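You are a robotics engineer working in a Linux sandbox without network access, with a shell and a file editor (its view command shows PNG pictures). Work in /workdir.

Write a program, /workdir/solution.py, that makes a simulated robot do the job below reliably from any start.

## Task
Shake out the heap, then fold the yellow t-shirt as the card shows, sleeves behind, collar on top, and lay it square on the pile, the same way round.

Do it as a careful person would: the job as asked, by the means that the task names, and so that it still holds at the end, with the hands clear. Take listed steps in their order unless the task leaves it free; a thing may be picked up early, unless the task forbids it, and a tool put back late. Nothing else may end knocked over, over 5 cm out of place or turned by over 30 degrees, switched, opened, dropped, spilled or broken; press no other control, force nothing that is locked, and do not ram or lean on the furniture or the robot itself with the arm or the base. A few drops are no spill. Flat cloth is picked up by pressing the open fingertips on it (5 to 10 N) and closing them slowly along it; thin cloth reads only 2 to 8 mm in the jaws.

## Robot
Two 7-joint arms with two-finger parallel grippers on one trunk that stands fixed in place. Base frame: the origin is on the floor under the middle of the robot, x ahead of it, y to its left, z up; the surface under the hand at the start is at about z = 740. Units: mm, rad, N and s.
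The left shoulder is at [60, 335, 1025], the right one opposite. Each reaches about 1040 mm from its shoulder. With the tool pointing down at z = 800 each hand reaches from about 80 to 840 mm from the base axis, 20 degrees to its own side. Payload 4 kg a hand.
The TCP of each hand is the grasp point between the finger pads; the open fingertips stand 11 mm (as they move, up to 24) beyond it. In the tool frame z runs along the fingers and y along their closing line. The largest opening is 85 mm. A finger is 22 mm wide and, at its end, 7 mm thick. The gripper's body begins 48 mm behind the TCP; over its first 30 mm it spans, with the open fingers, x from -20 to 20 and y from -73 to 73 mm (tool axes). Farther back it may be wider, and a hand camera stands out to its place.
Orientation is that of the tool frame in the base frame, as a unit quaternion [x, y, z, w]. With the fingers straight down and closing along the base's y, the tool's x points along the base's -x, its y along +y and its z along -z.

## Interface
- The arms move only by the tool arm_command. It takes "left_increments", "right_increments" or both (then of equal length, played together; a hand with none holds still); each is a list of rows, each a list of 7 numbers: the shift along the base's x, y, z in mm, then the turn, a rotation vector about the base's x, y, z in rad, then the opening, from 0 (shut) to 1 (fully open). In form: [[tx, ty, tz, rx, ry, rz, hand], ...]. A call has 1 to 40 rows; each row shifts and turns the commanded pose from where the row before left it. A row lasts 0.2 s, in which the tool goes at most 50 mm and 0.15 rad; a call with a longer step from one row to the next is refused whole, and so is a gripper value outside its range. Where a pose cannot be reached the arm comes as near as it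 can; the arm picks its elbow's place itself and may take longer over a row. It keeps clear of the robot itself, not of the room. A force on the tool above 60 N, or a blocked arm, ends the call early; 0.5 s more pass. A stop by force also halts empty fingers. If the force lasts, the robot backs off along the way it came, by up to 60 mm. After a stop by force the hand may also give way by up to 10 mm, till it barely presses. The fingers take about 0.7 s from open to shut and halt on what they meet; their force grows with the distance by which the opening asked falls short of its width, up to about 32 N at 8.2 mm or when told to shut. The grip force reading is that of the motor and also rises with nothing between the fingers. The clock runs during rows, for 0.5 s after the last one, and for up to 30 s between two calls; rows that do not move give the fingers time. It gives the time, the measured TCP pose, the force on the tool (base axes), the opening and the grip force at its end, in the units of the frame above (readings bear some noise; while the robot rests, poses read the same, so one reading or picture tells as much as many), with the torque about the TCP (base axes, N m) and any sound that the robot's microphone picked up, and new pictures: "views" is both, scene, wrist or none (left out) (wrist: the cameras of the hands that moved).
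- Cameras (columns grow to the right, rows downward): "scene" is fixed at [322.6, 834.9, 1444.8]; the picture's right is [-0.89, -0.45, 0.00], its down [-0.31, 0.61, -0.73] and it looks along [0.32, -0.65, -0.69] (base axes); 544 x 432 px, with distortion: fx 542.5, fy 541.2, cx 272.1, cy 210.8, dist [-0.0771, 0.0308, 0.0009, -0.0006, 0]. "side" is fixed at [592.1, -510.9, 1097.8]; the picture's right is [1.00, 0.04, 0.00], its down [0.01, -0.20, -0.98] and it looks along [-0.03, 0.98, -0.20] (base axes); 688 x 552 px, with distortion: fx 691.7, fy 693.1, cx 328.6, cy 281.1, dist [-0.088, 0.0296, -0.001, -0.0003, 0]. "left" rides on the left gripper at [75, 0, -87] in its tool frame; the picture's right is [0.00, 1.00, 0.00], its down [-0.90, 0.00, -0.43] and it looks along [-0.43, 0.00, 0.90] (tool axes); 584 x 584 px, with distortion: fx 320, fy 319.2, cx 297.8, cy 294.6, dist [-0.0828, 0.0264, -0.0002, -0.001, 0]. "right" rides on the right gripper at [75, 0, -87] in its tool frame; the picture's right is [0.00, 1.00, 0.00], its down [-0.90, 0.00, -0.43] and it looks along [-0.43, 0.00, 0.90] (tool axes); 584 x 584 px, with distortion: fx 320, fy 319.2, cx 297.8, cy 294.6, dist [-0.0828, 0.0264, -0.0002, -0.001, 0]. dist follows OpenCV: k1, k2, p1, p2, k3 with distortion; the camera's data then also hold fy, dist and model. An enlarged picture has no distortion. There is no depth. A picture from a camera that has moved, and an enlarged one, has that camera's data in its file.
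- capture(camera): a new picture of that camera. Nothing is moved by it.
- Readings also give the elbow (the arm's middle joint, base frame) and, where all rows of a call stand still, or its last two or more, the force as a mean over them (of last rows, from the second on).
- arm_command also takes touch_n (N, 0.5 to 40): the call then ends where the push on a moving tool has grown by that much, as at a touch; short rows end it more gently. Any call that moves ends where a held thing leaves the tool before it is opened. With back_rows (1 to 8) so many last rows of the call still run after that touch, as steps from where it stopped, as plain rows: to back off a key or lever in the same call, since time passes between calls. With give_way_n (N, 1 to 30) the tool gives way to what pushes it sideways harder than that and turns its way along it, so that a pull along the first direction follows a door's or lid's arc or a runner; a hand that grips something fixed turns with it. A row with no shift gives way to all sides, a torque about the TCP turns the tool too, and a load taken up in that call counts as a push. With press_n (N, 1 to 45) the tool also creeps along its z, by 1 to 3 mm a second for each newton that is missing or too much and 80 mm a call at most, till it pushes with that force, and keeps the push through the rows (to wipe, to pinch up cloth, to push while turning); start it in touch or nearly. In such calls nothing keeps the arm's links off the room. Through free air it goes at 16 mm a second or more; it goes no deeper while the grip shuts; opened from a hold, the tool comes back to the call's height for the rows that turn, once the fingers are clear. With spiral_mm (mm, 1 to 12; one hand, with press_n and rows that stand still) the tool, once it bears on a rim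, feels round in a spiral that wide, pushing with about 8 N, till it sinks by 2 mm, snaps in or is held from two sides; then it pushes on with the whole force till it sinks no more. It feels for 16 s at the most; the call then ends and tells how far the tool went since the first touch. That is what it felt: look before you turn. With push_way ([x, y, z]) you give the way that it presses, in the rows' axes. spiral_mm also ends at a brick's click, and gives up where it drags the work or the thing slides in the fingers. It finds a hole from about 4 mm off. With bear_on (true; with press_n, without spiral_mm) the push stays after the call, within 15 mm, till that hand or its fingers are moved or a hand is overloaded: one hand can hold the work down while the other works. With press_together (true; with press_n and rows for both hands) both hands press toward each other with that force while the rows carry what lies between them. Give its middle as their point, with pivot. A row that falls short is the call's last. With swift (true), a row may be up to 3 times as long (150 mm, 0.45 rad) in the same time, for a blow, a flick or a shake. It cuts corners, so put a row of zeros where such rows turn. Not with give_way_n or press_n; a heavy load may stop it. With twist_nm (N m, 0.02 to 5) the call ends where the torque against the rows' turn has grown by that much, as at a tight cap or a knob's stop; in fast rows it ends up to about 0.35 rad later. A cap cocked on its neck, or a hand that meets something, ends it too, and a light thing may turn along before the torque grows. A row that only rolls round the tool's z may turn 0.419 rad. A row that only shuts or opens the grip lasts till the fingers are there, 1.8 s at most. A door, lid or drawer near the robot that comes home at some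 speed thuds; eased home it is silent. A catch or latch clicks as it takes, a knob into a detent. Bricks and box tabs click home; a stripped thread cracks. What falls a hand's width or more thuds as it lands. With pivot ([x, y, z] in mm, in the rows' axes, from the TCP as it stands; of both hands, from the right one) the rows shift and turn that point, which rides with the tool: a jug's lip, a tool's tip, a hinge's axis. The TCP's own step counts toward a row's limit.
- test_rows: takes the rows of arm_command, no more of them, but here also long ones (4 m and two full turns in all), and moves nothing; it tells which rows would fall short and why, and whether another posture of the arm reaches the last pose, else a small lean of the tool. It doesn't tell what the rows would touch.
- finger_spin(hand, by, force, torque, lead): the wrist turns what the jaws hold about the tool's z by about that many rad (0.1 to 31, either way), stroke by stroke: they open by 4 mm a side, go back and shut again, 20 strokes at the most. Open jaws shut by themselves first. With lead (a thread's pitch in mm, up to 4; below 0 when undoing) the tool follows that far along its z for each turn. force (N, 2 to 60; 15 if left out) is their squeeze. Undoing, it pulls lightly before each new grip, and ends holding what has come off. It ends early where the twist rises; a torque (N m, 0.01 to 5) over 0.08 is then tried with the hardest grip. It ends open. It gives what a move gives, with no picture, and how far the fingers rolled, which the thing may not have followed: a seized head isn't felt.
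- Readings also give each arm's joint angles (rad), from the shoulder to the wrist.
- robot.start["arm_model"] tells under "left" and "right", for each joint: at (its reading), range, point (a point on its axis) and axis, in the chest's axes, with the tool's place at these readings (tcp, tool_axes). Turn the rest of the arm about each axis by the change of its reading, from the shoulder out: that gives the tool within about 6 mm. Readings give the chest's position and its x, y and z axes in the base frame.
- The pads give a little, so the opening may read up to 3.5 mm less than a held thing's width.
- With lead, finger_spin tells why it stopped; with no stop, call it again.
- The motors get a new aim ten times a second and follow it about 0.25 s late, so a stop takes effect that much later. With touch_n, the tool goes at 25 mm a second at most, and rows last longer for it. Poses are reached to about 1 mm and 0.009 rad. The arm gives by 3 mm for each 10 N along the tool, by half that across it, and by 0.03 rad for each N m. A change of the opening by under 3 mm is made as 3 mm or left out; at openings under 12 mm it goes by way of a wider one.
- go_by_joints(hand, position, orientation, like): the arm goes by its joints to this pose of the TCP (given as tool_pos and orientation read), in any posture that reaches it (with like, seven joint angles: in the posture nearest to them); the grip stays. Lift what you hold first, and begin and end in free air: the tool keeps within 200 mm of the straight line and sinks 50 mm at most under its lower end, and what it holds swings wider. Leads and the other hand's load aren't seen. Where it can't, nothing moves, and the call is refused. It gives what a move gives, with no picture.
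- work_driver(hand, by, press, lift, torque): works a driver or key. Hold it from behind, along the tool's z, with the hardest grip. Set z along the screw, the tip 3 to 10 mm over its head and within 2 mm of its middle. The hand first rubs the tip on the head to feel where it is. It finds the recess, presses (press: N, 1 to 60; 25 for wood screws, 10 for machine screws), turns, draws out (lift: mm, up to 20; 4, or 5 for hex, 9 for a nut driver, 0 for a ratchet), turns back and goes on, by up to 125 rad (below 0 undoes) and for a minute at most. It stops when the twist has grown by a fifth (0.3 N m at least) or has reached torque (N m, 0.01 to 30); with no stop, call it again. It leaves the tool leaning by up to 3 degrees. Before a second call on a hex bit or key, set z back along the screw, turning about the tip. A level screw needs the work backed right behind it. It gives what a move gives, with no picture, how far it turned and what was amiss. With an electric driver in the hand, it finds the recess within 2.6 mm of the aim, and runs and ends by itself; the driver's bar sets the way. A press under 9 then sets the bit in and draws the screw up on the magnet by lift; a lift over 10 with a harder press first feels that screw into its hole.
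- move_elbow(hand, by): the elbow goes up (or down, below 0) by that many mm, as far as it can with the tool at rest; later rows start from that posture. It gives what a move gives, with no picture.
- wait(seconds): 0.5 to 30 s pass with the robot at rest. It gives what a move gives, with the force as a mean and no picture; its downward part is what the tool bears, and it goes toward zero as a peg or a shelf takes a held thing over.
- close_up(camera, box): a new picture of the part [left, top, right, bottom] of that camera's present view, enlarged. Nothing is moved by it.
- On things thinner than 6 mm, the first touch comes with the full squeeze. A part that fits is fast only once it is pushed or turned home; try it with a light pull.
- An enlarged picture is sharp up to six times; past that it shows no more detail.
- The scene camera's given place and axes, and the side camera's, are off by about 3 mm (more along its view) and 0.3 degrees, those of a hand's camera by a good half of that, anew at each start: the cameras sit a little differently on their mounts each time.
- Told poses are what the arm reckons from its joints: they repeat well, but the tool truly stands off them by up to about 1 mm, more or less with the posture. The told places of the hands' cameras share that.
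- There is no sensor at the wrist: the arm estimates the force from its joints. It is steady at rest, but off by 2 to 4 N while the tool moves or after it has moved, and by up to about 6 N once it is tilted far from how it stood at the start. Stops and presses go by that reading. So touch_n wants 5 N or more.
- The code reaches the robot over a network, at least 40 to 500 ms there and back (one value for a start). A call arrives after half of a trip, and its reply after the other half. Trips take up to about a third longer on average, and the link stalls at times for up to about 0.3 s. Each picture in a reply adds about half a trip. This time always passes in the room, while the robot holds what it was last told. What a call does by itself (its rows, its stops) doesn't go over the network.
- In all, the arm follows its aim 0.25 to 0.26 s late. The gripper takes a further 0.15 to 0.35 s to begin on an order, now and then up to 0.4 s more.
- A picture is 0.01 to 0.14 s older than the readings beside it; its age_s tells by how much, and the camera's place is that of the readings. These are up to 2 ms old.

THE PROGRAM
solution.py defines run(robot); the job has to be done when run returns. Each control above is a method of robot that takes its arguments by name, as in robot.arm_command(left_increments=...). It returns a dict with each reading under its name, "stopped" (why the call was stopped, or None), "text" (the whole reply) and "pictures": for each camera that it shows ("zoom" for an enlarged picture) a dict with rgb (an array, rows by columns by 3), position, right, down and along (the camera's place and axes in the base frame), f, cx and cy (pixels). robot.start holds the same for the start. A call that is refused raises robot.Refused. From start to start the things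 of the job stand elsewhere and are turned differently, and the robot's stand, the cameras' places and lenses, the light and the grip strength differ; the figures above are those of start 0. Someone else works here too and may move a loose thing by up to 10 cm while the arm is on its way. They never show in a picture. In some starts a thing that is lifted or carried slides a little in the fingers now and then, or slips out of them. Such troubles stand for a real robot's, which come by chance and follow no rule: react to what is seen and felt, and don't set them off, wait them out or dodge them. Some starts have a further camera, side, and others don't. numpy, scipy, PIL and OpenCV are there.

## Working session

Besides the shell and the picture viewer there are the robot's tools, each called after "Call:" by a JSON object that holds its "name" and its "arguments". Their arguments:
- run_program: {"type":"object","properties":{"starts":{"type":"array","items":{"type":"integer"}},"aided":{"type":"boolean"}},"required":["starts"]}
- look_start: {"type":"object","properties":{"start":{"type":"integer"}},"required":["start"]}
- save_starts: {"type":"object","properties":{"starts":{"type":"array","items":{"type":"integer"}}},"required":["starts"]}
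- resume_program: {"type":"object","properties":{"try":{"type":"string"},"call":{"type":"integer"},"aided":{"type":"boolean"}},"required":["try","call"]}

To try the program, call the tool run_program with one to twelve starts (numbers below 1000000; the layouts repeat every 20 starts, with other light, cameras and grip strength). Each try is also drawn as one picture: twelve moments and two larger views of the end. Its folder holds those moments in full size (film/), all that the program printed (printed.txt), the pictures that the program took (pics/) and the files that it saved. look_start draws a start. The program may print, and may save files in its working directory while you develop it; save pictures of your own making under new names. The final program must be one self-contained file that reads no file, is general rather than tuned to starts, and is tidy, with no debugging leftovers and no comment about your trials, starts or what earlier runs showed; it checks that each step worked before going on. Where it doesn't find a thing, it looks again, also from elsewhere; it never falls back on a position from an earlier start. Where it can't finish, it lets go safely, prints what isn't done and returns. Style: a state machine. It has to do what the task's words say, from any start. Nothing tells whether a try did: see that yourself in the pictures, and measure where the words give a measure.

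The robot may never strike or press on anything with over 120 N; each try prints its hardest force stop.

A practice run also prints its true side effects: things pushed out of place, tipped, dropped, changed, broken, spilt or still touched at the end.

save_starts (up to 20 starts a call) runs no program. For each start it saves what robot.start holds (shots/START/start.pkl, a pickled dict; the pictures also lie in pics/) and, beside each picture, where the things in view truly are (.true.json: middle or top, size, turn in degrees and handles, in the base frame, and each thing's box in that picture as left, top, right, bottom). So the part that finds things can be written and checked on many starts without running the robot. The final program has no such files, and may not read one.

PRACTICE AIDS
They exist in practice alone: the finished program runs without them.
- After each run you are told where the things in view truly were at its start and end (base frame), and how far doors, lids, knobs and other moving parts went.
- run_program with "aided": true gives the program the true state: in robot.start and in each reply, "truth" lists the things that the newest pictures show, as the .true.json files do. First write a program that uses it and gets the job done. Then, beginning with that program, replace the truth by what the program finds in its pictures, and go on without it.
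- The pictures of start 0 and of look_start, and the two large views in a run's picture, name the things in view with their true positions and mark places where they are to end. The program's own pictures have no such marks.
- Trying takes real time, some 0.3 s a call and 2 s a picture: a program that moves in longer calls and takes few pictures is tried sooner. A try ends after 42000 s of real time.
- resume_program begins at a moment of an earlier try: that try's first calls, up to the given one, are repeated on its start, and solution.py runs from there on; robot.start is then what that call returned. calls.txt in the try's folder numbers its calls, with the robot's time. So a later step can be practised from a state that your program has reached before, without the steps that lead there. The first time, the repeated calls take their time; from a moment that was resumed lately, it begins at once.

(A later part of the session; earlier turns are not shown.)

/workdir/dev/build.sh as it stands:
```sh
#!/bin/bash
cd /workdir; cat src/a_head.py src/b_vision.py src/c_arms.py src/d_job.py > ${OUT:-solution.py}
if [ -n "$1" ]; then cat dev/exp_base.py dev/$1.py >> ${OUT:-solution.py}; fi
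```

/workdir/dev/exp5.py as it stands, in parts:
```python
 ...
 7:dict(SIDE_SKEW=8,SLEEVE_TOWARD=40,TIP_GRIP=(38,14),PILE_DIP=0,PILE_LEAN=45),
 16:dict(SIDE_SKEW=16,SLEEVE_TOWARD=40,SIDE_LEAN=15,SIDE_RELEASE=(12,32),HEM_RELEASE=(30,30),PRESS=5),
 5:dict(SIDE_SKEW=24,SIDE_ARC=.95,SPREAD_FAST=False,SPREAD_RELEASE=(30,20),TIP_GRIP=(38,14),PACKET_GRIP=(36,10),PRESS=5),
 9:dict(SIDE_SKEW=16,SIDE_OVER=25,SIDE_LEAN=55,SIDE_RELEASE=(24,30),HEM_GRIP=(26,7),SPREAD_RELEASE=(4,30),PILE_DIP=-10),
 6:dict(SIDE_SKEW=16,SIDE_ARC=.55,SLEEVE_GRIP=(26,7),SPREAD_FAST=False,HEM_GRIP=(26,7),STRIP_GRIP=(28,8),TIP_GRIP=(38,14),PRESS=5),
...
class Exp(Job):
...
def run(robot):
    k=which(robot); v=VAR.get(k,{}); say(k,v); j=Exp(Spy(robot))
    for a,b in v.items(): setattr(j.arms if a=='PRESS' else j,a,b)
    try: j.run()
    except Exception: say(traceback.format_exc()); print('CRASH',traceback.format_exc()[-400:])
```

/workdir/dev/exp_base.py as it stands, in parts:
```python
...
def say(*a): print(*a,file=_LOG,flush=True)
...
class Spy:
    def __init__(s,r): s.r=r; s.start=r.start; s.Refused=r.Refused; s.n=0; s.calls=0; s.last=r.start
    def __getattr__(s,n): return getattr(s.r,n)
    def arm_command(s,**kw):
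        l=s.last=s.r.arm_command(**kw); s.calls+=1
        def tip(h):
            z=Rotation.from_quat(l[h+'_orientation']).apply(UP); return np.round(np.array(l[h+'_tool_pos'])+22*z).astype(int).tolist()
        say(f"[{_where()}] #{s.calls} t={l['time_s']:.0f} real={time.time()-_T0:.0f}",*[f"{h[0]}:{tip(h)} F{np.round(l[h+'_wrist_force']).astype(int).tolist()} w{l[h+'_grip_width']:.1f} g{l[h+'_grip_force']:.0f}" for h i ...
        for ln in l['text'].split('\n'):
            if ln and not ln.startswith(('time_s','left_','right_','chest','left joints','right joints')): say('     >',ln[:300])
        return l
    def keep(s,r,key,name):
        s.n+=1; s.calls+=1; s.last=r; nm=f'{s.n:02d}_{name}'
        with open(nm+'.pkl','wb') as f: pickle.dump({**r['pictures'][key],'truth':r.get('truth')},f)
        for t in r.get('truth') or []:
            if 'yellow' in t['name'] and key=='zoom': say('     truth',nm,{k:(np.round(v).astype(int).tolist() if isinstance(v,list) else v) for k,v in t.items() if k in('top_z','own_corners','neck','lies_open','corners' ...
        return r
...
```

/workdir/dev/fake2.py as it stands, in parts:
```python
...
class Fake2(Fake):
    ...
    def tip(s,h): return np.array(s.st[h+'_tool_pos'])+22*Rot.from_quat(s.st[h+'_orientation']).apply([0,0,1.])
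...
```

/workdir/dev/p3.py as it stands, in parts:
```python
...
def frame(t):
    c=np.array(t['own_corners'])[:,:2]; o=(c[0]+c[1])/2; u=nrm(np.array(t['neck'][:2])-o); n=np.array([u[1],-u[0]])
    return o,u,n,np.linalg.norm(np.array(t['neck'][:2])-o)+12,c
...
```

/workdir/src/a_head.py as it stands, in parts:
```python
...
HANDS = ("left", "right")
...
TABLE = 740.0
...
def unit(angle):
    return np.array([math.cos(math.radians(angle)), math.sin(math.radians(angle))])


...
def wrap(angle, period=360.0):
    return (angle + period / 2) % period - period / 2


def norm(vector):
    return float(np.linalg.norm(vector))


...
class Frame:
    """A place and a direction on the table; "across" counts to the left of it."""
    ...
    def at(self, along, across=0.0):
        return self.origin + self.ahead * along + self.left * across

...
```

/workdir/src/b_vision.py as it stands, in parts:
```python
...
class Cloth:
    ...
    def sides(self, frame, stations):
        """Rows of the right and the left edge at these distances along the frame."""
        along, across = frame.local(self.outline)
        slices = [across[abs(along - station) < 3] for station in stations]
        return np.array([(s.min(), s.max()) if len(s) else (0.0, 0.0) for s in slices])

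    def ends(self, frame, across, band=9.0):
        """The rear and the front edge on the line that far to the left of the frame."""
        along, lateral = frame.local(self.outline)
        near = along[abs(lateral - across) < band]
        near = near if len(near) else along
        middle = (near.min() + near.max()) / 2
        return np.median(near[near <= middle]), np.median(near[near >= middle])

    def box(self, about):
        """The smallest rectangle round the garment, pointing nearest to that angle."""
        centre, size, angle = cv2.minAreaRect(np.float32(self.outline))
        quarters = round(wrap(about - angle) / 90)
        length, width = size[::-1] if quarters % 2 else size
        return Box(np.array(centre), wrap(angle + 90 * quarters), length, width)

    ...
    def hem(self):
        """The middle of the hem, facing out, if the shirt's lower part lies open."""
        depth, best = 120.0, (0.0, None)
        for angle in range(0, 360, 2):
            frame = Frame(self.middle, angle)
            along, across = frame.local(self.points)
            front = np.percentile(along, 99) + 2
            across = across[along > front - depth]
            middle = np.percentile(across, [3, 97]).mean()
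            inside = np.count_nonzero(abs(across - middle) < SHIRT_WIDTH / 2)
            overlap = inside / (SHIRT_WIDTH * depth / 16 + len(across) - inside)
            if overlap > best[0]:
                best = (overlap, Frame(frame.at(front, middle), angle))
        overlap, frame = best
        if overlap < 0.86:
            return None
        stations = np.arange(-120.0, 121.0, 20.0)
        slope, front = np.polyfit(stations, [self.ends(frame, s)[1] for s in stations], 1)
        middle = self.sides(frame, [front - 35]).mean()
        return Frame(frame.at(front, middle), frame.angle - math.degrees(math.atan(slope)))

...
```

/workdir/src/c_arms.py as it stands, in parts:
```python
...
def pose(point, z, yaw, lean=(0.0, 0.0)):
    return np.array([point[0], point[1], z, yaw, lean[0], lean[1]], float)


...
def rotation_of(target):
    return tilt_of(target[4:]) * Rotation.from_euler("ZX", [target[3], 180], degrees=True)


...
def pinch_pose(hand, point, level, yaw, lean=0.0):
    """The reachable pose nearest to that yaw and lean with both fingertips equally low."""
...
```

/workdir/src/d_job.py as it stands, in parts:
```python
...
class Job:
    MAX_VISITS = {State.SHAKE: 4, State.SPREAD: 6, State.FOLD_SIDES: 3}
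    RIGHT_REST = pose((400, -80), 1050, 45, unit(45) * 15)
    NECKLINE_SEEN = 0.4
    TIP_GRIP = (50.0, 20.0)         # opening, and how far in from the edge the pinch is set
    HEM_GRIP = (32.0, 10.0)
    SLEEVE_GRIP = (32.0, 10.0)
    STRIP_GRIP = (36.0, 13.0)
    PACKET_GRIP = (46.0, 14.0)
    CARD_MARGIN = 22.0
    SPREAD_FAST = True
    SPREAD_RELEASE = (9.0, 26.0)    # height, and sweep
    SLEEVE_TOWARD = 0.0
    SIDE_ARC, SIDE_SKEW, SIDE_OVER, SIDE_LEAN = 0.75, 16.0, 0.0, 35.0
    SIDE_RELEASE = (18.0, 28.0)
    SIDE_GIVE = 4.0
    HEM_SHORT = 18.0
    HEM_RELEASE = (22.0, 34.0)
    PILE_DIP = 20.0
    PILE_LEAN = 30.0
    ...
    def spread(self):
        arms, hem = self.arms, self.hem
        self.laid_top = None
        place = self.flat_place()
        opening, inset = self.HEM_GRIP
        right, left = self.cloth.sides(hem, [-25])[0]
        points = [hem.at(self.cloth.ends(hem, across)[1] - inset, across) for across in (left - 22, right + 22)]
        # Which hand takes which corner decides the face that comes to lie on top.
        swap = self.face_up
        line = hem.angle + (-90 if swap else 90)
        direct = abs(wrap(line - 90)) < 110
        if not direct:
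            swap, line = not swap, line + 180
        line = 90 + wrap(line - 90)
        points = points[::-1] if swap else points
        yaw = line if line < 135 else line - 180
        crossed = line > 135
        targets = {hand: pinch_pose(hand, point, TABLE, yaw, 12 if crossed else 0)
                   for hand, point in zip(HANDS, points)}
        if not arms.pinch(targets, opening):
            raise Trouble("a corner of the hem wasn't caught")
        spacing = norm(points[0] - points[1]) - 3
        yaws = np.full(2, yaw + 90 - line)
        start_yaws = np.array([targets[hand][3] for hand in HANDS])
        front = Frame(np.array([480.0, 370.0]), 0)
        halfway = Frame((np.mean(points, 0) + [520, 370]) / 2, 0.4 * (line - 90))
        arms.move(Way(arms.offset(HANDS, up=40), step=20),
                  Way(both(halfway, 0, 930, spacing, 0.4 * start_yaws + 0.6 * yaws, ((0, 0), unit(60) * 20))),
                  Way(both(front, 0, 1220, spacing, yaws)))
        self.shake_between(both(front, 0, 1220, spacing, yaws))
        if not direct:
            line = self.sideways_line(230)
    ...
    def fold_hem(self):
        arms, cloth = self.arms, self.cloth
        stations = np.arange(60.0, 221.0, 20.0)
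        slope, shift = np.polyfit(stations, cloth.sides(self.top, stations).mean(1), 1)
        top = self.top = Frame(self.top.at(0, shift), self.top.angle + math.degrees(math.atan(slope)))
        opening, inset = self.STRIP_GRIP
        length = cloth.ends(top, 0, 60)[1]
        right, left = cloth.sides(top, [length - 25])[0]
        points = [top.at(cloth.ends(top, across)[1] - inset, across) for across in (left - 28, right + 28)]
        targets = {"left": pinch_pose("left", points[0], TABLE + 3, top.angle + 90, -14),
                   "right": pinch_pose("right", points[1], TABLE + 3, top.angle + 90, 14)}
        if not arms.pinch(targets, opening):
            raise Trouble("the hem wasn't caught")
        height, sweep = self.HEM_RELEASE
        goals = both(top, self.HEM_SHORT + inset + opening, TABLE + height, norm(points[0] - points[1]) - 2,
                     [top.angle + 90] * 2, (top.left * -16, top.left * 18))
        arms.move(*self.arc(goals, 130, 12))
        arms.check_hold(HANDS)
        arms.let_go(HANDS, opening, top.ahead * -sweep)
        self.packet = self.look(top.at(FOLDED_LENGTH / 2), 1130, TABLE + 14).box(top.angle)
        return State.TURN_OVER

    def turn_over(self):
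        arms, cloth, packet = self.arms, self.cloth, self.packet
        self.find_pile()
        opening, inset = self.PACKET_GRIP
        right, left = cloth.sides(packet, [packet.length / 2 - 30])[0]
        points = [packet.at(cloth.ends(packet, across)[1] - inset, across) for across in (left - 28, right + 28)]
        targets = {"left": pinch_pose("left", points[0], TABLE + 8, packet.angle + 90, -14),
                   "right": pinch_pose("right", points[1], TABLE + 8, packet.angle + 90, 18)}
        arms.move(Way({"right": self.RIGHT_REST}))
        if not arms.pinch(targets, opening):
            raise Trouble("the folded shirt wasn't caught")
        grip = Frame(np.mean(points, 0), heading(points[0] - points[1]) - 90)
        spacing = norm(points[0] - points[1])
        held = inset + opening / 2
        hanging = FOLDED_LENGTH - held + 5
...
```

```bash
cd /workdir && python3 dev/fake2.py 12 8 14 4 7 16 9 6 1 19 0 3 10 11 13 15 17 18 2>&1 | sed 's/np.float64//g' | cut -c1-170; grep -h " edge " /tmp/dry/*/log.txt
```

```text
== 12
The shirt lies on the pile, 183 by 222 mm, -9 mm along and -0 mm across from its middle, turned by -0 degrees; neckline 0.91.
   time 120 calls 51 pile (array([507.,  -3.]), 5.0)
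   [spread.pinch] #29  > WARN {'gap': (15, 'upper', 'fore', 9, 14)}
   [turn_over] #79  > WARN {'left sing': (0.13), 'right sing': (0.11)}
   [turn_over.let_go] #80  > WARN {'right sing': (0.08)}
   [inspect] #81  > WARN {'right sing': (0.1)}
== 8
The shirt lies on the pile, 183 by 222 mm, 0 mm along and 0 mm across from its middle, turned by 0 degrees; neckline 1.00.
   time 119 calls 51 pile (array([575.,  -2.]), -9.0)
   [spread.pinch] #29  > WARN {'gap': (15, 'upper', 'fore', 9, 14)}
   [fold_hem] #57  > WARN {'gap': (-8, 'wrist', 'cam', 11, 12)}
   [fold_hem.let_go] #58  > WARN {'gap': (-8, 'wrist', 'cam', 0, 8)}
   [fold_hem.look] #59  > WARN {'gap': (21, 'wrist', 'cam', 0, 12)}
== 14
Trouble in 'fold the sides and sleeves in': the left hand can't reach [405. 140.].
Not done: fold the sides and sleeves in, and what follows it: it was tried too often.
   time 57 calls 27 pile (array([575.,  -8.]), -20.0)
   [spread.pinch] #30  > WARN {'gap': (15, 'upper', 'fore', 9, 14)}
== 4
The shirt lies on the pile, 183 by 222 mm, 0 mm along and 0 mm across from its middle, turned by 0 degrees; neckline 1.00.
   time 122 calls 52 pile (array([536.,  -6.]), -7.0)
   [spread.pinch] #30  > WARN {'gap': (17, 'upper', 'fore', 9, 14)}
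   [turn_over] #80  > WARN {'right sing': (0.11), 'left sing': (0.11)}
   [turn_over.let_go] #81  > WARN {'left sing': (0.05)}
== 7
Trouble in 'fold the sides and sleeves in': the left hand can't reach [440. 318.].
Not done: fold the sides and sleeves in, and what follows it: it was tried too often.
   time 57 calls 26 pile (array([606.,  -1.]), 24.0)
   [spread.pinch] #29  > WARN {'gap': (20, 'upper', 'fore', 9, 14)}
== 16
The shirt lies on the pile, 183 by 222 mm, 0 mm along and 0 mm across from its middle, turned by 0 degrees; neckline 1.00.
   time 122 calls 52 pile (array([594.,  -1.]), -8.0)
   [spread.pinch] #30  > WARN {'gap': (-39, 'vis', 'fore', 10, 15), 'left sing': (0.05)}
   [spread.pinch] #31  > WARN {'left sing': (0.05), 'gap': (-35, 'vis', 'fore', 0, 7)}
   [spread] #32  > WARN {'left sing': (0.07), 'gap': (-35, 'vis', 'fore', 0, 19)}
   [fold_hem] #58  > WARN {'gap': (22, 'wrist', 'cam', 11, 12)}
   [fold_hem.let_go] #59  > WARN {'gap': (22, 'wrist', 'cam', 0, 7)}
   [turn_over] #80  > WARN {'left sing': (0.18), 'right sing': (0.07)}
   [turn_over.let_go] #81  > WARN {'left sing': (0.12), 'right sing': (0.19)}
== 9
The shirt lies on the pile, 183 by 222 mm, 0 mm along and -0 mm across from its middle, turned by -0 degrees; neckline 0.92.
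   time 123 calls 52 pile (array([626., -36.]), 3.0)
   [spread.pinch] #30  > WARN {'gap': (-35, 'vis', 'fore', 10, 15), 'left sing': (0.05)}
   [spread.pinch] #31  > WARN {'left sing': (0.05), 'gap': (-35, 'vis', 'fore', 0, 7)}
   [spread] #32  > WARN {'left sing': (0.07), 'gap': (-35, 'vis', 'fore', 0, 19)}
   [fold_sides.fold_side.let_go] #51  > WARN {'gap': (9, 'fore', 'finger', 6, 7)}
   [turn_over] #80  > WARN {'left sing': (0.13), 'right sing': (0.18)}
   [turn_over.let_go] #81  > WARN {'left sing': (0.11), 'right sing': (0.11), 'left j7': 174}
== 6
The shirt lies on the pile, 183 by 223 mm, 1 mm along and 0 mm across from its middle, turned by -0 degrees; neckline 1.00.
   time 124 calls 51 pile (array([596.,  -9.]), 17.0)
   [spread.pinch] #29  > WARN {'gap': (-35, 'vis', 'fore', 10, 15), 'left sing': (0.05)}
   [spread.pinch] #30  > WARN {'left sing': (0.05), 'gap': (-35, 'vis', 'fore', 0, 7)}
   [spread] #31  > WARN {'left sing': (0.07), 'gap': (-35, 'vis', 'fore', 0, 19)}
   [turn_over.let_go] #80  > WARN {'right j7': 178}
   [inspect] #81  > WARN {'left j7': 172}
== 1
Trouble in 'fold the sides and sleeves in': the left hand can't reach [372. 325.].
Not done: fold the sides and sleeves in, and what follows it: it was tried too often.
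   time 60 calls 27 pile (array([505.,  -7.]), 11.0)
   [spread.pinch] #30  > WARN {'gap': (-15, 'vis', 'wrist', 10, 15), 'left sing': (0.06)}
   [spread.pinch] #31  > WARN {'left sing': (0.06), 'gap': (-11, 'vis', 'wrist', 6, 7)}
   [spread] #32  > WARN {'left sing': (0.14), 'gap': (-11, 'vis', 'wrist', 1, 18)}
== 19
The shirt lies on the pile, 183 by 223 mm, 0 mm along and -0 mm across from its middle, turned by 0 degrees; neckline 1.00.
   time 122 calls 51 pile (array([552.,  -5.]), -7.0)
   [spread.pinch] #29  > WARN {'gap': (-20, 'vis', 'wrist', 10, 15), 'left sing': (0.04)}
   [spread.pinch] #30  > WARN {'left sing': (0.04), 'gap': (-17, 'vis', 'wrist', 0, 7)}
   [spread] #31  > WARN {'left sing': (0.09), 'gap': (-17, 'vis', 'wrist', 0, 18)}
   [turn_over] #79  > WARN {'right sing': (0.09), 'left sing': (0.12)}
   [turn_over.let_go] #80  > WARN {'left sing': (0.06)}
== 0
Trouble in 'fold the sides and sleeves in': the left hand can't reach [389. 145.].
Not done: fold the sides and sleeves in, and what follows it: it was tried too often.
   time 57 calls 27 pile (array([511., -29.]), -2.0)
   [spread.pinch] #30  > WARN {'gap': (16, 'upper', 'fore', 9, 14)}
== 3
Trouble in 'fold the sides and sleeves in': the left hand can't reach [370. 177.].
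Not done: fold the sides and sleeves in, and what follows it: it was tried too often.
   time 57 calls 27 pile (array([615.,  -6.]), -17.0)
   [spread.pinch] #30  > WARN {'gap': (15, 'upper', 'fore', 9, 14)}
== 10
Trouble in 'fold the sides and sleeves in': the left hand can't reach [375. 169.].
Not done: fold the sides and sleeves in, and what follows it: it was tried too often.
   time 59 calls 27 pile (array([632.,  -5.]), 14.0)
   [spread.pinch] #30  > WARN {'gap': (-35, 'vis', 'fore', 10, 15), 'left sing': (0.05)}
   [spread.pinch] #31  > WARN {'left sing': (0.06), 'gap': (-35, 'vis', 'fore', 0, 7)}
   [spread] #32  > WARN {'left sing': (0.07), 'gap': (-35, 'vis', 'fore', 0, 19)}
== 11
The shirt lies on the pile, 183 by 223 mm, 0 mm along and -0 mm across from its middle, turned by -0 degrees; neckline 1.00.
   time 123 calls 52 pile (array([600., -15.]), 16.0)
   [spread.pinch] #30  > WARN {'gap': (-46, 'vis', 'fore', 10, 15), 'left sing': (0.05)}
   [spread.pinch] #31  > WARN {'left sing': (0.05), 'gap': (-46, 'vis', 'fore', 0, 7)}
   [spread] #32  > WARN {'left sing': (0.07), 'gap': (-46, 'vis', 'fore', 0, 19)}
   [turn_over.let_go] #81  > WARN {'right j7': 178}
== 13
Trouble in 'fold the sides and sleeves in': the left hand can't reach [372. 320.].
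Not done: fold the sides and sleeves in, and what follows it: it was tried too often.
   time 60 calls 27 pile (array([526.,  -3.]), 15.0)
   [spread.pinch] #30  > WARN {'gap': (-21, 'vis', 'wrist', 10, 15), 'left sing': (0.04)}
   [spread.pinch] #31  > WARN {'left sing': (0.04), 'gap': (-18, 'vis', 'wrist', 0, 7)}
   [spread] #32  > WARN {'left sing': (0.1), 'gap': (-18, 'vis', 'wrist', 0, 18)}
== 15
Trouble in 'fold the sides and sleeves in': the left hand can't reach [402. 114.].
Not done: fold the sides and sleeves in, and what follows it: it was tried too often.
   time 57 calls 27 pile (array([593., -19.]), 15.0)
   [spread.pinch] #30  > WARN {'gap': (15, 'upper', 'fore', 9, 14)}
== 17
The shirt lies on the pile, 183 by 222 mm, 0 mm along and 0 mm across from its middle, turned by 0 degrees; neckline 0.32.
   time 123 calls 52 pile (array([609., -15.]), 2.0)
   [spread.pinch] #30  > WARN {'gap': (-39, 'vis', 'fore', 10, 15), 'left sing': (0.05)}
   [spread.pinch] #31  > WARN {'left sing': (0.05), 'gap': (-35, 'vis', 'fore', 0, 7)}
   [spread] #32  > WARN {'left sing': (0.07), 'gap': (-35, 'vis', 'fore', 0, 19)}
   [turn_over] #80  > WARN {'left sing': (0.06), 'right sing': (0.12)}
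   [turn_over.let_go] #81  > WARN {'left sing': (0.1), 'right sing': (0.05), 'left j7': 180}
   [inspect] #82  > WARN {'right sing': (0.17)}
== 18
The shirt lies on the pile, 183 by 222 mm, 0 mm along and 0 mm across from its middle, turned by -0 degrees; neckline 1.00.
   time 123 calls 52 pile (array([607., -14.]), 7.0)
   [spread.pinch] #30  > WARN {'gap': (-35, 'vis', 'fore', 14, 15), 'left sing': (0.05)}
   [spread.pinch] #31  > WARN {'left sing': (0.05), 'gap': (-35, 'vis', 'fore', 6, 7)}
   [spread] #32  > WARN {'left sing': (0.07), 'gap': (-35, 'vis', 'fore', 1, 19)}
   [turn_over] #80  > WARN {'left sing': (0.08), 'left j7': 173, 'right sing': (0.19)}
   [turn_over.let_go] #81  > WARN {'left sing': (0.17), 'right sing': (0.13), 'left j7': 172}
     pile ([511, -29], -2.0, 219, 185) 795.6 edge 343.0 place ([745, 365], -2.0)
     pile ([505, -7], 11.0, 219, 184) 796.4 edge 343.0 place ([752, 436], -18.0)
     pile ([632, -5], 14.0, 219, 185) 795.4 edge 343.0 place ([746, 364], -6.0)
     pile ([600, -15], 16.0, 219, 185) 795.5 edge 343.0 place ([751, 335], 2.0)
     pile ([507, -3], 5.0, 219, 184) 796.3 edge 343.0 place ([801, 289], -16.0)
     pile ([526, -3], 15.0, 219, 185) 795.4 edge 343.0 place ([762, 433], -18.0)
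     pile ([575, -8], -20.0, 220, 185) 795.4 edge 343.0 place ([762, 349], -4.0)
     pile ([593, -19], 15.0, 219, 185) 795.2 edge 343.0 place ([757, 334], -2.0)
     pile ([594, -1], -8.0, 219, 185) 795.7 edge 343.0 place ([801, 299], -16.0)
     pile ([609, -15], 2.0, 219, 184) 796.5 edge 343.0 place ([742, 350], 0.0)
     pile ([607, -14], 7.0, 219, 184) 795.9 edge 343.0 place ([729, 340], 0.0)
     pile ([552, -5], -7.0, 219, 184) 796.0 edge 343.0 place ([692, 360], 0.0)
     pile ([613, -4], 10.0, 219, 184) 796.0 edge 343.0 place ([801, 299], -16.0)
     pile ([615, -6], -17.0, 219, 185) 795.4 edge 343.0 place ([748, 359], -8.0)
     pile ([536, -6], -7.0, 219, 185) 795.7 edge 343.0 place ([719, 380], 0.0)
     pile ([559, -3], 3.0, 219, 184) 796.0 edge 343.0 place ([783, 317], -10.0)
     pile ([596, -9], 17.0, 219, 185) 795.1 edge 343.0 place ([763, 340], 0.0)
     pile ([606, -1], 24.0, 220, 185) 795.1 edge 343.0 place ([765, 430], -16.0)
     pile ([575, -2], -9.0, 219, 184) 796.1 edge 343.0 place ([791, 310], -14.0)
     pile ([625, -36], 3.0, 219, 184) 796.2 edge 343.0 place ([768, 330], 0.0)
```

```bash
cd /workdir && python3 - <<'EOF'
def sub(p,a,b):
    s=open(p).read(); assert a in s,(p,a); open(p,'w').write(s.replace(a,b))
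sub('src/b_vision.py','return Frame(frame.at(front, middle), frame.angle - math.degrees(math.atan(slope)))','return Frame(frame.at(front, middle), wrap(frame.angle - math.degrees(math.atan(slope))))')
J='src/d_job.py'
sub(J,'''        crossed = line > 135
        targets = {hand: pinch_pose(hand, point, TABLE, yaw, 12 if crossed else 0)
                   for hand, point in zip(HANDS, points)}
''','''        askew = np.array([0, 40 if line > 135 else 0])
        targets = {hand: pinch_pose(hand, point, TABLE, yaw + turn)
                   for hand, point, turn in zip(HANDS, points, askew)}
''')
sub(J,'''        yaws = np.full(2, yaw + 90 - line)
''','''        yaws = yaw + 90 - line + askew * self.KEEP_ASKEW
''')
sub(J,'''    CARD_MARGIN = 22.0
''','''    CARD_MARGIN = 22.0
    KEEP_ASKEW = 1.0
''')
sub(J,'RIGHT_REST = pose((400, -80), 1050, 45, unit(45) * 15)','RIGHT_REST = pose((410, -120), 1060, 30, unit(30) * 10)')
sub(J,'''        right, left = cloth.sides(top, [length - 25])[0]
        points = [top.at(cloth.ends(top, across)[1] - inset, across) for across in (left - 28, right + 28)]
''','''        points = cloth.grip_points(top, length - 25, inset, 28)
''')
sub(J,'''        right, left = cloth.sides(packet, [packet.length / 2 - 30])[0]
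        points = [packet.at(cloth.ends(packet, across)[1] - inset, across) for across in (left - 28, right + 28)]
''','''        points = cloth.grip_points(packet, packet.length / 2 - 30, inset, 28)
''')
sub(J,'''        right, left = self.cloth.sides(hem, [-25])[0]
        points = [hem.at(self.cloth.ends(hem, across)[1] - inset, across) for across in (left - 22, right + 22)]
''','''        points = self.cloth.grip_points(hem, -25, inset, 22)
''')
sub('src/b_vision.py','''    def box(self, about):''','''    def grip_points(self, frame, station, inset, margin):
        """A left and a right point on the front edge, within the width at that station."""
        right, left = self.sides(frame, [station])[0]
        middle, half = (left + right) / 2, max((left - right) / 2 - margin, 56)
        return [frame.at(self.ends(frame, across)[1] - inset, across) for across in (middle + half, middle - half)]

    def box(self, about):''')
sub('dev/exp5.py','SIDE_LEAN=55','SIDE_LEAN=50,KEEP_ASKEW=0')
sub('dev/exp5.py','HEM_RELEASE=(30,30),PRESS=5','HEM_RELEASE=(30,30),KEEP_ASKEW=0,PRESS=5')
sub('dev/exp_base.py',"""        for ln in l['text'].split('\\n'):""","""        if s.job is not None and 'press_n' not in kw:
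            for h in HANDS:
                if h+'_increments' in kw and len(kw[h+'_increments'])<40:
                    P=s.job.arms.pose[h]; e=norm(np.array(tip(h))-P[:3]); a=(Rotation.from_quat(l[h+'_orientation'])*rotation_of(P).inv()).magnitude()
                    if e>11 or a>.06: say('     ! off',h,round(e),round(a,2),np.round(P).astype(int).tolist(),l[h+'_joint angles'])
        for ln in l['text'].split('\\n'):""")
sub('dev/exp_base.py',"s.last=r.start\n","s.last=r.start; s.job=None\n")
sub('dev/exp5.py',"j=Exp(Spy(robot))","j=Exp(Spy(robot)); j.robot.job=j")
sub('dev/exp_base.py',"""if 'yellow' in t['name'] and key=='zoom':""","""if 'yellow' in t['name'] and key=='zoom' and 'survey' not in name:""")
EOF
dev/build.sh exp5; python3 dev/fake2.py 2 12 8 14 4 7 16 5 9 6 1 19 2>&1 | sed 's/np.float64//g' | cut -c1-170 | grep -v "turn_over\|inspect"; grep -h "! off" /tmp/dry/*/log.txt | head
```

```text
== 2
The shirt lies on the pile, 183 by 222 mm, 0 mm along and 0 mm across from its middle, turned by -0 degrees; neckline 1.00.
   time 119 calls 52 pile (array([613.,  -4.]), 10.0)
   [spread.pinch] #30  > WARN {'gap': (15, 'upper', 'fore', 10, 15)}
== 12
The shirt lies on the pile, 183 by 222 mm, -9 mm along and 0 mm across from its middle, turned by 0 degrees; neckline 0.90.
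   time 119 calls 51 pile (array([507.,  -3.]), 5.0)
   [spread.pinch] #29  > WARN {'gap': (16, 'upper', 'wrist', 10, 15)}
== 8
The shirt lies on the pile, 183 by 222 mm, 1 mm along and 0 mm across from its middle, turned by 0 degrees; neckline 1.00.
   time 118 calls 51 pile (array([575.,  -2.]), -9.0)
   [spread.pinch] #29  > WARN {'gap': (15, 'upper', 'fore', 10, 15)}
== 14
The shirt lies on the pile, 183 by 222 mm, 14 mm along and 0 mm across from its middle, turned by 0 degrees; neckline 1.00.
   time 119 calls 52 pile (array([575.,  -8.]), -20.0)
   [spread.pinch] #30  > WARN {'gap': (15, 'upper', 'fore', 9, 14)}
== 4
The shirt lies on the pile, 183 by 222 mm, 0 mm along and 0 mm across from its middle, turned by 0 degrees; neckline 1.00.
   time 121 calls 52 pile (array([536.,  -6.]), -7.0)
   [spread.pinch] #30  > WARN {'gap': (17, 'upper', 'fore', 10, 15)}
== 7
The shirt lies on the pile, 184 by 222 mm, 0 mm along and 0 mm across from its middle, turned by 0 degrees; neckline 1.00.
   time 122 calls 51 pile (array([606.,  -1.]), 24.0)
   [spread.pinch] #29  > WARN {'gap': (20, 'upper', 'fore', 10, 15)}
== 16
The shirt lies on the pile, 183 by 222 mm, 1 mm along and 0 mm across from its middle, turned by 0 degrees; neckline 1.00.
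   time 122 calls 52 pile (array([594.,  -1.]), -8.0)
== 5
The shirt lies on the pile, 183 by 221 mm, -9 mm along and 0 mm across from its middle, turned by -0 degrees; neckline 0.87.
   time 121 calls 51 pile (array([559.,  -3.]), 3.0)
== 9
The shirt lies on the pile, 183 by 222 mm, 0 mm along and -0 mm across from its middle, turned by -0 degrees; neckline 0.94.
   time 121 calls 52 pile (array([626., -36.]), 3.0)
== 6
The shirt lies on the pile, 183 by 222 mm, 0 mm along and 0 mm across from its middle, turned by 0 degrees; neckline 1.00.
   time 122 calls 51 pile (array([596.,  -9.]), 17.0)
== 1
The shirt lies on the pile, 183 by 223 mm, 0 mm along and 0 mm across from its middle, turned by -0 degrees; neckline 1.00.
   time 125 calls 52 pile (array([505.,  -7.]), 11.0)
   [fold_sides.fold_side.let_go] #51  > WARN {'left j7': 176, 'left low palm': 745}
== 19
The shirt lies on the pile, 183 by 223 mm, 0 mm along and -0 mm across from its middle, turned by 0 degrees; neckline 1.00.
   time 119 calls 51 pile (array([552.,  -5.]), -7.0)
```

Call:
{"name": "run_program", "arguments": {"starts": [2,12,8,14,4,7,16,5,9,6,1,19], "aided": true}}

```text
start 2: the program ran to its end; ended at 5 s after 2 calls; force stops 0; side effects: none; picture: runs/005_start2/film.png
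truly, at the start (base frame, mm): small yellow t-shirt middle [569.0, 439.0, 772.0], its own corners (two of the hem, then the upper outer ends) [[490.0, 434.0, 741.0], [562.0, 443.0, 741.0], [618.0, 341.0, 741.0], [514.0, 516.0, 741.0]], the middle of its top edge [653.0, 417.0, 745.0], 20% lying open; small folded blue t-shirt middle [613.0, -4.0, 785.0], turned -80.0 degrees; small folded cream t-shirt middle [615.0, -6.0, 764.0], turned -83.0 degrees; shirt pile board middle [613.0, -9.0, 747.0], turned -82.0 degrees
truly, at the end (base frame, mm): small yellow t-shirt middle [569.0, 439.0, 772.0], its own corners (two of the hem, then the upper outer ends) [[490.0, 434.0, 741.0], [562.0, 443.0, 741.0], [618.0, 341.0, 741.0], [514.0, 516.0, 741.0]], the middle of its top edge [653.0, 417.0, 745.0], 20% lying open; small folded blue t-shirt middle [613.0, -4.0, 785.0], turned -80.0 degrees; small folded cream t-shirt middle [615.0, -6.0, 764.0], turned -83.0 degrees; shirt pile board middle [613.0, -9.0, 747.0], turned -82.0 degrees
CRASH lan = Plan(self.arms.picture("left"), TABLE)
                ~~~~~~~~~~~~~~~~~^^^^^^^^
  File "solution.py", line 460, in picture
    self.read_poses(HANDS)
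    ~~~~~~~~~~~~~~~^^^^^^^
  File "solution.py", line 356, in read_poses
    rotation = Rotation.from_quat(self.reading[hand + "_orientation"])
                                  ~~~~~~~~~~~~^^^^^^^^^^^^^^^^^^^^^^^
KeyError: 'left_orientation'

start 12: the program ran to its end; ended at 5 s after 2 calls; force stops 0; side effects: none; picture: runs/005_start12/film.png
truly, at the start (base frame, mm): small yellow t-shirt middle [569.0, 439.0, 772.0], its own corners (two of the hem, then the upper outer ends) [[490.0, 434.0, 741.0], [562.0, 443.0, 741.0], [618.0, 341.0, 741.0], [514.0, 516.0, 741.0]], the middle of its top edge [653.0, 417.0, 745.0], 20% lying open; small folded blue t-shirt middle [507.0, -3.0, 785.0], turned -85.0 degrees; small folded cream t-shirt middle [509.0, -8.0, 764.0], turned -88.0 degrees; shirt pile board middle [506.0, -8.0, 747.0], turned -86.0 degrees
truly, at the end (base frame, mm): small yellow t-shirt middle [569.0, 439.0, 772.0], its own corners (two of the hem, then the upper outer ends) [[490.0, 434.0, 741.0], [562.0, 443.0, 741.0], [618.0, 341.0, 741.0], [514.0, 516.0, 741.0]], the middle of its top edge [653.0, 417.0, 745.0], 20% lying open; small folded blue t-shirt middle [507.0, -3.0, 785.0], turned -85.0 degrees; small folded cream t-shirt middle [509.0, -8.0, 764.0], turned -88.0 degrees; shirt pile board middle [506.0, -8.0, 747.0], turned -86.0 degrees
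CRASH lan = Plan(self.arms.picture("left"), TABLE)
                ~~~~~~~~~~~~~~~~~^^^^^^^^
  File "solution.py", line 460, in picture
    self.read_poses(HANDS)
    ~~~~~~~~~~~~~~~^^^^^^^
  File "solution.py", line 356, in read_poses
    rotation = Rotation.from_quat(self.reading[hand + "_orientation"])
                                  ~~~~~~~~~~~~^^^^^^^^^^^^^^^^^^^^^^^
KeyError: 'left_orientation'

start 8: the program ran to its end; ended at 5 s after 2 calls; force stops 0; side effects: none; picture: runs/005_start8/film.png
truly, at the start (base frame, mm): small yellow t-shirt middle [569.0, 439.0, 772.0], its own corners (two of the hem, then the upper outer ends) [[490.0, 434.0, 741.0], [562.0, 443.0, 741.0], [618.0, 341.0, 741.0], [514.0, 516.0, 741.0]], the middle of its top edge [653.0, 417.0, 745.0], 20% lying open; small folded blue t-shirt middle [575.0, -2.0, 785.0], turned -99.0 degrees; small folded cream t-shirt middle [572.0, -15.0, 764.0], turned -102.0 degrees; shirt pile board middle [573.0, -7.0, 747.0], turned -100.0 degrees
truly, at the end (base frame, mm): small yellow t-shirt middle [569.0, 439.0, 772.0], its own corners (two of the hem, then the upper outer ends) [[490.0, 434.0, 741.0], [562.0, 443.0, 741.0], [618.0, 341.0, 741.0], [514.0, 516.0, 741.0]], the middle of its top edge [653.0, 417.0, 745.0], 20% lying open; small folded blue t-shirt middle [575.0, -2.0, 785.0], turned -99.0 degrees; small folded cream t-shirt middle [572.0, -15.0, 764.0], turned -102.0 degrees; shirt pile board middle [573.0, -7.0, 747.0], turned -100.0 degrees
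CRASH lan = Plan(self.arms.picture("left"), TABLE)
                ~~~~~~~~~~~~~~~~~^^^^^^^^
  File "solution.py", line 460, in picture
    self.read_poses(HANDS)
    ~~~~~~~~~~~~~~~^^^^^^^
  File "solution.py", line 356, in read_poses
    rotation = Rotation.from_quat(self.reading[hand + "_orientation"])
                                  ~~~~~~~~~~~~^^^^^^^^^^^^^^^^^^^^^^^
KeyError: 'left_orientation'

start 14: the program ran to its end; ended at 5 s after 2 calls; force stops 0; side effects: none; picture: runs/005_start14/film.png
truly, at the start (base frame, mm): small yellow t-shirt middle [569.0, 439.0, 772.0], its own corners (two of the hem, then the upper outer ends) [[490.0, 435.0, 741.0], [562.0, 444.0, 741.0], [618.0, 341.0, 741.0], [514.0, 516.0, 741.0]], the middle of its top edge [653.0, 417.0, 745.0], 20% lying open; small folded blue t-shirt middle [575.0, -8.0, 785.0], turned -110.0 degrees; small folded cream t-shirt middle [569.0, -12.0, 764.0], turned -113.0 degrees; shirt pile board middle [572.0, -12.0, 747.0], turned -112.0 degrees
truly, at the end (base frame, mm): small yellow t-shirt middle [569.0, 439.0, 772.0], its own corners (two of the hem, then the upper outer ends) [[490.0, 435.0, 741.0], [562.0, 444.0, 741.0], [618.0, 341.0, 741.0], [514.0, 516.0, 741.0]], the middle of its top edge [653.0, 417.0, 745.0], 20% lying open; small folded blue t-shirt middle [575.0, -8.0, 785.0], turned -110.0 degrees; small folded cream t-shirt middle [569.0, -12.0, 764.0], turned -113.0 degrees; shirt pile board middle [572.0, -12.0, 747.0], turned -112.0 degrees
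CRASH lan = Plan(self.arms.picture("left"), TABLE)
                ~~~~~~~~~~~~~~~~~^^^^^^^^
  File "solution.py", line 460, in picture
    self.read_poses(HANDS)
    ~~~~~~~~~~~~~~~^^^^^^^
  File "solution.py", line 356, in read_poses
    rotation = Rotation.from_quat(self.reading[hand + "_orientation"])
                                  ~~~~~~~~~~~~^^^^^^^^^^^^^^^^^^^^^^^
KeyError: 'left_orientation'

start 4: the program ran to its end; ended at 5 s after 2 calls; force stops 0; side effects: none; picture: runs/005_start4/film.png
truly, at the start (base frame, mm): small yellow t-shirt middle [569.0, 439.0, 772.0], its own corners (two of the hem, then the upper outer ends) [[490.0, 435.0, 741.0], [562.0, 444.0, 741.0], [618.0, 341.0, 741.0], [514.0, 516.0, 741.0]], the middle of its top edge [653.0, 417.0, 745.0], 20% lying open; small folded blue t-shirt middle [536.0, -6.0, 785.0], turned -97.0 degrees; small folded cream t-shirt middle [533.0, -21.0, 764.0], turned -100.0 degrees; shirt pile board middle [534.0, -11.0, 747.0], turned -99.0 degrees
truly, at the end (base frame, mm): small yellow t-shirt middle [569.0, 439.0, 772.0], its own corners (two of the hem, then the upper outer ends) [[490.0, 435.0, 741.0], [562.0, 444.0, 741.0], [618.0, 341.0, 741.0], [514.0, 516.0, 741.0]], the middle of its top edge [653.0, 417.0, 745.0], 20% lying open; small folded blue t-shirt middle [536.0, -6.0, 785.0], turned -97.0 degrees; small folded cream t-shirt middle [533.0, -21.0, 764.0], turned -100.0 degrees; shirt pile board middle [534.0, -11.0, 747.0], turned -99.0 degrees
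CRASH lan = Plan(self.arms.picture("left"), TABLE)
                ~~~~~~~~~~~~~~~~~^^^^^^^^
  File "solution.py", line 460, in picture
    self.read_poses(HANDS)
    ~~~~~~~~~~~~~~~^^^^^^^
  File "solution.py", line 356, in read_poses
    rotation = Rotation.from_quat(self.reading[hand + "_orientation"])
                                  ~~~~~~~~~~~~^^^^^^^^^^^^^^^^^^^^^^^
KeyError: 'left_orientation'

start 7: the program ran to its end; ended at 5 s after 2 calls; force stops 0; side effects: none; picture: runs/005_start7/film.png
truly, at the start (base frame, mm): small yellow t-shirt middle [569.0, 439.0, 772.0], its own corners (two of the hem, then the upper outer ends) [[490.0, 434.0, 741.0], [562.0, 443.0, 741.0], [618.0, 341.0, 741.0], [514.0, 516.0, 741.0]], the middle of its top edge [653.0, 417.0, 745.0], 20% lying open; small folded blue t-shirt middle [606.0, -1.0, 785.0], turned -66.0 degrees; small folded cream t-shirt middle [608.0, -10.0, 764.0], turned -68.0 degrees; shirt pile board middle [607.0, -6.0, 747.0], turned -67.0 degrees
truly, at the end (base frame, mm): small yellow t-shirt middle [569.0, 439.0, 772.0], its own corners (two of the hem, then the upper outer ends) [[490.0, 434.0, 741.0], [562.0, 443.0, 741.0], [618.0, 341.0, 741.0], [514.0, 516.0, 741.0]], the middle of its top edge [653.0, 417.0, 745.0], 20% lying open; small folded blue t-shirt middle [606.0, -1.0, 785.0], turned -66.0 degrees; small folded cream t-shirt middle [608.0, -10.0, 764.0], turned -68.0 degrees; shirt pile board middle [607.0, -6.0, 747.0], turned -67.0 degrees
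CRASH lan = Plan(self.arms.picture("left"), TABLE)
                ~~~~~~~~~~~~~~~~~^^^^^^^^
  File "solution.py", line 460, in picture
    self.read_poses(HANDS)
    ~~~~~~~~~~~~~~~^^^^^^^
  File "solution.py", line 356, in read_poses
    rotation = Rotation.from_quat(self.reading[hand + "_orientation"])
                                  ~~~~~~~~~~~~^^^^^^^^^^^^^^^^^^^^^^^
KeyError: 'left_orientation'

start 16: the program ran to its end; ended at 6 s after 2 calls; force stops 0; side effects: none; picture: runs/005_start16/film.png
truly, at the start (base frame, mm): small yellow t-shirt middle [563.0, 421.0, 772.0], its own corners (two of the hem, then the upper outer ends) [[642.0, 425.0, 741.0], [570.0, 416.0, 741.0], [514.0, 519.0, 741.0], [618.0, 344.0, 741.0]], the middle of its top edge [479.0, 443.0, 745.0], 20% lying open; small folded blue t-shirt middle [594.0, -1.0, 785.0], turned -98.0 degrees; small folded cream t-shirt middle [592.0, -15.0, 764.0], turned -101.0 degrees; shirt pile board middle [593.0, -6.0, 747.0], turned -99.0 degrees
truly, at the end (base frame, mm): small yellow t-shirt middle [563.0, 421.0, 772.0], its own corners (two of the hem, then the upper outer ends) [[642.0, 425.0, 741.0], [570.0, 416.0, 741.0], [514.0, 519.0, 741.0], [618.0, 344.0, 741.0]], the middle of its top edge [479.0, 443.0, 745.0], 20% lying open; small folded blue t-shirt middle [594.0, -1.0, 785.0], turned -98.0 degrees; small folded cream t-shirt middle [592.0, -15.0, 764.0], turned -101.0 degrees; shirt pile board middle [593.0, -6.0, 747.0], turned -99.0 degrees
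CRASH lan = Plan(self.arms.picture("left"), TABLE)
                ~~~~~~~~~~~~~~~~~^^^^^^^^
  File "solution.py", line 460, in picture
    self.read_poses(HANDS)
    ~~~~~~~~~~~~~~~^^^^^^^
  File "solution.py", line 356, in read_poses
    rotation = Rotation.from_quat(self.reading[hand + "_orientation"])
                                  ~~~~~~~~~~~~^^^^^^^^^^^^^^^^^^^^^^^
KeyError: 'left_orientation'

start 5: the program ran to its end; ended at 5 s after 2 calls; force stops 0; side effects: none; picture: runs/005_start5/film.png
truly, at the start (base frame, mm): small yellow t-shirt middle [563.0, 421.0, 772.0], its own corners (two of the hem, then the upper outer ends) [[642.0, 425.0, 741.0], [570.0, 416.0, 741.0], [514.0, 519.0, 741.0], [618.0, 344.0, 741.0]], the middle of its top edge [479.0, 443.0, 745.0], 20% lying open; small folded blue t-shirt middle [559.0, -3.0, 785.0], turned -87.0 degrees; small folded cream t-shirt middle [559.0, -10.0, 764.0], turned -90.0 degrees; shirt pile board middle [558.0, -8.0, 747.0], turned -89.0 degrees
truly, at the end (base frame, mm): small yellow t-shirt middle [563.0, 421.0, 772.0], its own corners (two of the hem, then the upper outer ends) [[642.0, 425.0, 741.0], [570.0, 416.0, 741.0], [514.0, 519.0, 741.0], [618.0, 344.0, 741.0]], the middle of its top edge [479.0, 443.0, 745.0], 20% lying open; small folded blue t-shirt middle [559.0, -3.0, 785.0], turned -87.0 degrees; small folded cream t-shirt middle [559.0, -10.0, 764.0], turned -90.0 degrees; shirt pile board middle [558.0, -8.0, 747.0], turned -89.0 degrees
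CRASH lan = Plan(self.arms.picture("left"), TABLE)
                ~~~~~~~~~~~~~~~~~^^^^^^^^
  File "solution.py", line 460, in picture
    self.read_poses(HANDS)
    ~~~~~~~~~~~~~~~^^^^^^^
  File "solution.py", line 356, in read_poses
    rotation = Rotation.from_quat(self.reading[hand + "_orientation"])
                                  ~~~~~~~~~~~~^^^^^^^^^^^^^^^^^^^^^^^
KeyError: 'left_orientation'

start 9: the program ran to its end; ended at 6 s after 2 calls; force stops 0; side effects: none; picture: runs/005_start9/film.png
truly, at the start (base frame, mm): small yellow t-shirt middle [563.0, 421.0, 772.0], its own corners (two of the hem, then the upper outer ends) [[642.0, 425.0, 741.0], [570.0, 416.0, 741.0], [514.0, 519.0, 741.0], [618.0, 344.0, 741.0]], the middle of its top edge [479.0, 443.0, 745.0], 20% lying open; small folded blue t-shirt middle [626.0, -36.0, 785.0], turned -87.0 degrees; small folded cream t-shirt middle [627.0, -44.0, 764.0], turned -90.0 degrees; shirt pile board middle [625.0, -41.0, 747.0], turned -88.0 degrees
truly, at the end (base frame, mm): small yellow t-shirt middle [563.0, 421.0, 772.0], its own corners (two of the hem, then the upper outer ends) [[642.0, 425.0, 741.0], [570.0, 416.0, 741.0], [514.0, 519.0, 741.0], [618.0, 344.0, 741.0]], the middle of its top edge [479.0, 443.0, 745.0], 20% lying open; small folded blue t-shirt middle [626.0, -36.0, 785.0], turned -87.0 degrees; small folded cream t-shirt middle [627.0, -44.0, 764.0], turned -90.0 degrees; shirt pile board middle [625.0, -41.0, 747.0], turned -88.0 degrees
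CRASH lan = Plan(self.arms.picture("left"), TABLE)
                ~~~~~~~~~~~~~~~~~^^^^^^^^
  File "solution.py", line 460, in picture
    self.read_poses(HANDS)
    ~~~~~~~~~~~~~~~^^^^^^^
  File "solution.py", line 356, in read_poses
    rotation = Rotation.from_quat(self.reading[hand + "_orientation"])
                                  ~~~~~~~~~~~~^^^^^^^^^^^^^^^^^^^^^^^
KeyError: 'left_orientation'

start 6: the program ran to its end; ended at 6 s after 2 calls; force stops 0; side effects: none; picture: runs/005_start6/film.png
truly, at the start (base frame, mm): small yellow t-shirt middle [563.0, 421.0, 772.0], its own corners (two of the hem, then the upper outer ends) [[642.0, 425.0, 741.0], [570.0, 416.0, 741.0], [514.0, 519.0, 741.0], [618.0, 344.0, 741.0]], the middle of its top edge [479.0, 443.0, 745.0], 20% lying open; small folded blue t-shirt middle [596.0, -9.0, 785.0], turned -73.0 degrees; small folded cream t-shirt middle [598.0, -12.0, 764.0], turned -76.0 degrees; shirt pile board middle [596.0, -14.0, 747.0], turned -74.0 degrees
truly, at the end (base frame, mm): small yellow t-shirt middle [563.0, 421.0, 772.0], its own corners (two of the hem, then the upper outer ends) [[642.0, 425.0, 741.0], [570.0, 416.0, 741.0], [514.0, 519.0, 741.0], [618.0, 344.0, 741.0]], the middle of its top edge [479.0, 443.0, 745.0], 20% lying open; small folded blue t-shirt middle [596.0, -9.0, 785.0], turned -73.0 degrees; small folded cream t-shirt middle [598.0, -12.0, 764.0], turned -76.0 degrees; shirt pile board middle [596.0, -14.0, 747.0], turned -74.0 degrees
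CRASH lan = Plan(self.arms.picture("left"), TABLE)
                ~~~~~~~~~~~~~~~~~^^^^^^^^
  File "solution.py", line 460, in picture
    self.read_poses(HANDS)
    ~~~~~~~~~~~~~~~^^^^^^^
  File "solution.py", line 356, in read_poses
    rotation = Rotation.from_quat(self.reading[hand + "_orientation"])
                                  ~~~~~~~~~~~~^^^^^^^^^^^^^^^^^^^^^^^
KeyError: 'left_orientation'

start 1: the program ran to its end; ended at 6 s after 2 calls; force stops 0; side effects: none; picture: runs/005_start1/film.png
truly, at the start (base frame, mm): small yellow t-shirt middle [563.0, 421.0, 772.0], its own corners (two of the hem, then the upper outer ends) [[642.0, 425.0, 741.0], [570.0, 416.0, 741.0], [514.0, 519.0, 741.0], [618.0, 344.0, 741.0]], the middle of its top edge [479.0, 443.0, 745.0], 20% lying open; small folded blue t-shirt middle [505.0, -7.0, 785.0], turned -79.0 degrees; small folded cream t-shirt middle [507.0, -9.0, 764.0], turned -82.0 degrees; shirt pile board middle [505.0, -12.0, 747.0], turned -80.0 degrees
truly, at the end (base frame, mm): small yellow t-shirt middle [563.0, 421.0, 772.0], its own corners (two of the hem, then the upper outer ends) [[642.0, 425.0, 741.0], [570.0, 416.0, 741.0], [514.0, 519.0, 741.0], [618.0, 344.0, 741.0]], the middle of its top edge [479.0, 443.0, 745.0], 20% lying open; small folded blue t-shirt middle [505.0, -7.0, 785.0], turned -79.0 degrees; small folded cream t-shirt middle [507.0, -9.0, 764.0], turned -82.0 degrees; shirt pile board middle [505.0, -12.0, 747.0], turned -80.0 degrees
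CRASH lan = Plan(self.arms.picture("left"), TABLE)
                ~~~~~~~~~~~~~~~~~^^^^^^^^
  File "solution.py", line 460, in picture
    self.read_poses(HANDS)
    ~~~~~~~~~~~~~~~^^^^^^^
  File "solution.py", line 356, in read_poses
    rotation = Rotation.from_quat(self.reading[hand + "_orientation"])
                                  ~~~~~~~~~~~~^^^^^^^^^^^^^^^^^^^^^^^
KeyError: 'left_orientation'

start 19: the program ran to its end; ended at 6 s after 2 calls; force stops 0; side effects: none; picture: runs/005_start19/film.png
truly, at the start (base frame, mm): small yellow t-shirt middle [563.0, 421.0, 772.0], its own corners (two of the hem, then the upper outer ends) [[642.0, 425.0, 741.0], [570.0, 416.0, 741.0], [514.0, 519.0, 741.0], [618.0, 344.0, 741.0]], the middle of its top edge [479.0, 443.0, 745.0], 20% lying open; small folded blue t-shirt middle [552.0, -5.0, 785.0], turned -97.0 degrees; small folded cream t-shirt middle [550.0, -20.0, 764.0], turned -99.0 degrees; shirt pile board middle [550.0, -10.0, 747.0], turned -98.0 degrees
truly, at the end (base frame, mm): small yellow t-shirt middle [563.0, 421.0, 772.0], its own corners (two of the hem, then the upper outer ends) [[642.0, 425.0, 741.0], [570.0, 416.0, 741.0], [514.0, 519.0, 741.0], [618.0, 344.0, 741.0]], the middle of its top edge [479.0, 443.0, 745.0], 20% lying open; small folded blue t-shirt middle [552.0, -5.0, 785.0], turned -97.0 degrees; small folded cream t-shirt middle [550.0, -20.0, 764.0], turned -99.0 degrees; shirt pile board middle [550.0, -10.0, 747.0], turned -98.0 degrees
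CRASH lan = Plan(self.arms.picture("left"), TABLE)
                ~~~~~~~~~~~~~~~~~^^^^^^^^
  File "solution.py", line 460, in picture
    self.read_poses(HANDS)
    ~~~~~~~~~~~~~~~^^^^^^^
  File "solution.py", line 356, in read_poses
    rotation = Rotation.from_quat(self.reading[hand + "_orientation"])
                                  ~~~~~~~~~~~~^^^^^^^^^^^^^^^^^^^^^^^
KeyError: 'left_orientation'
```

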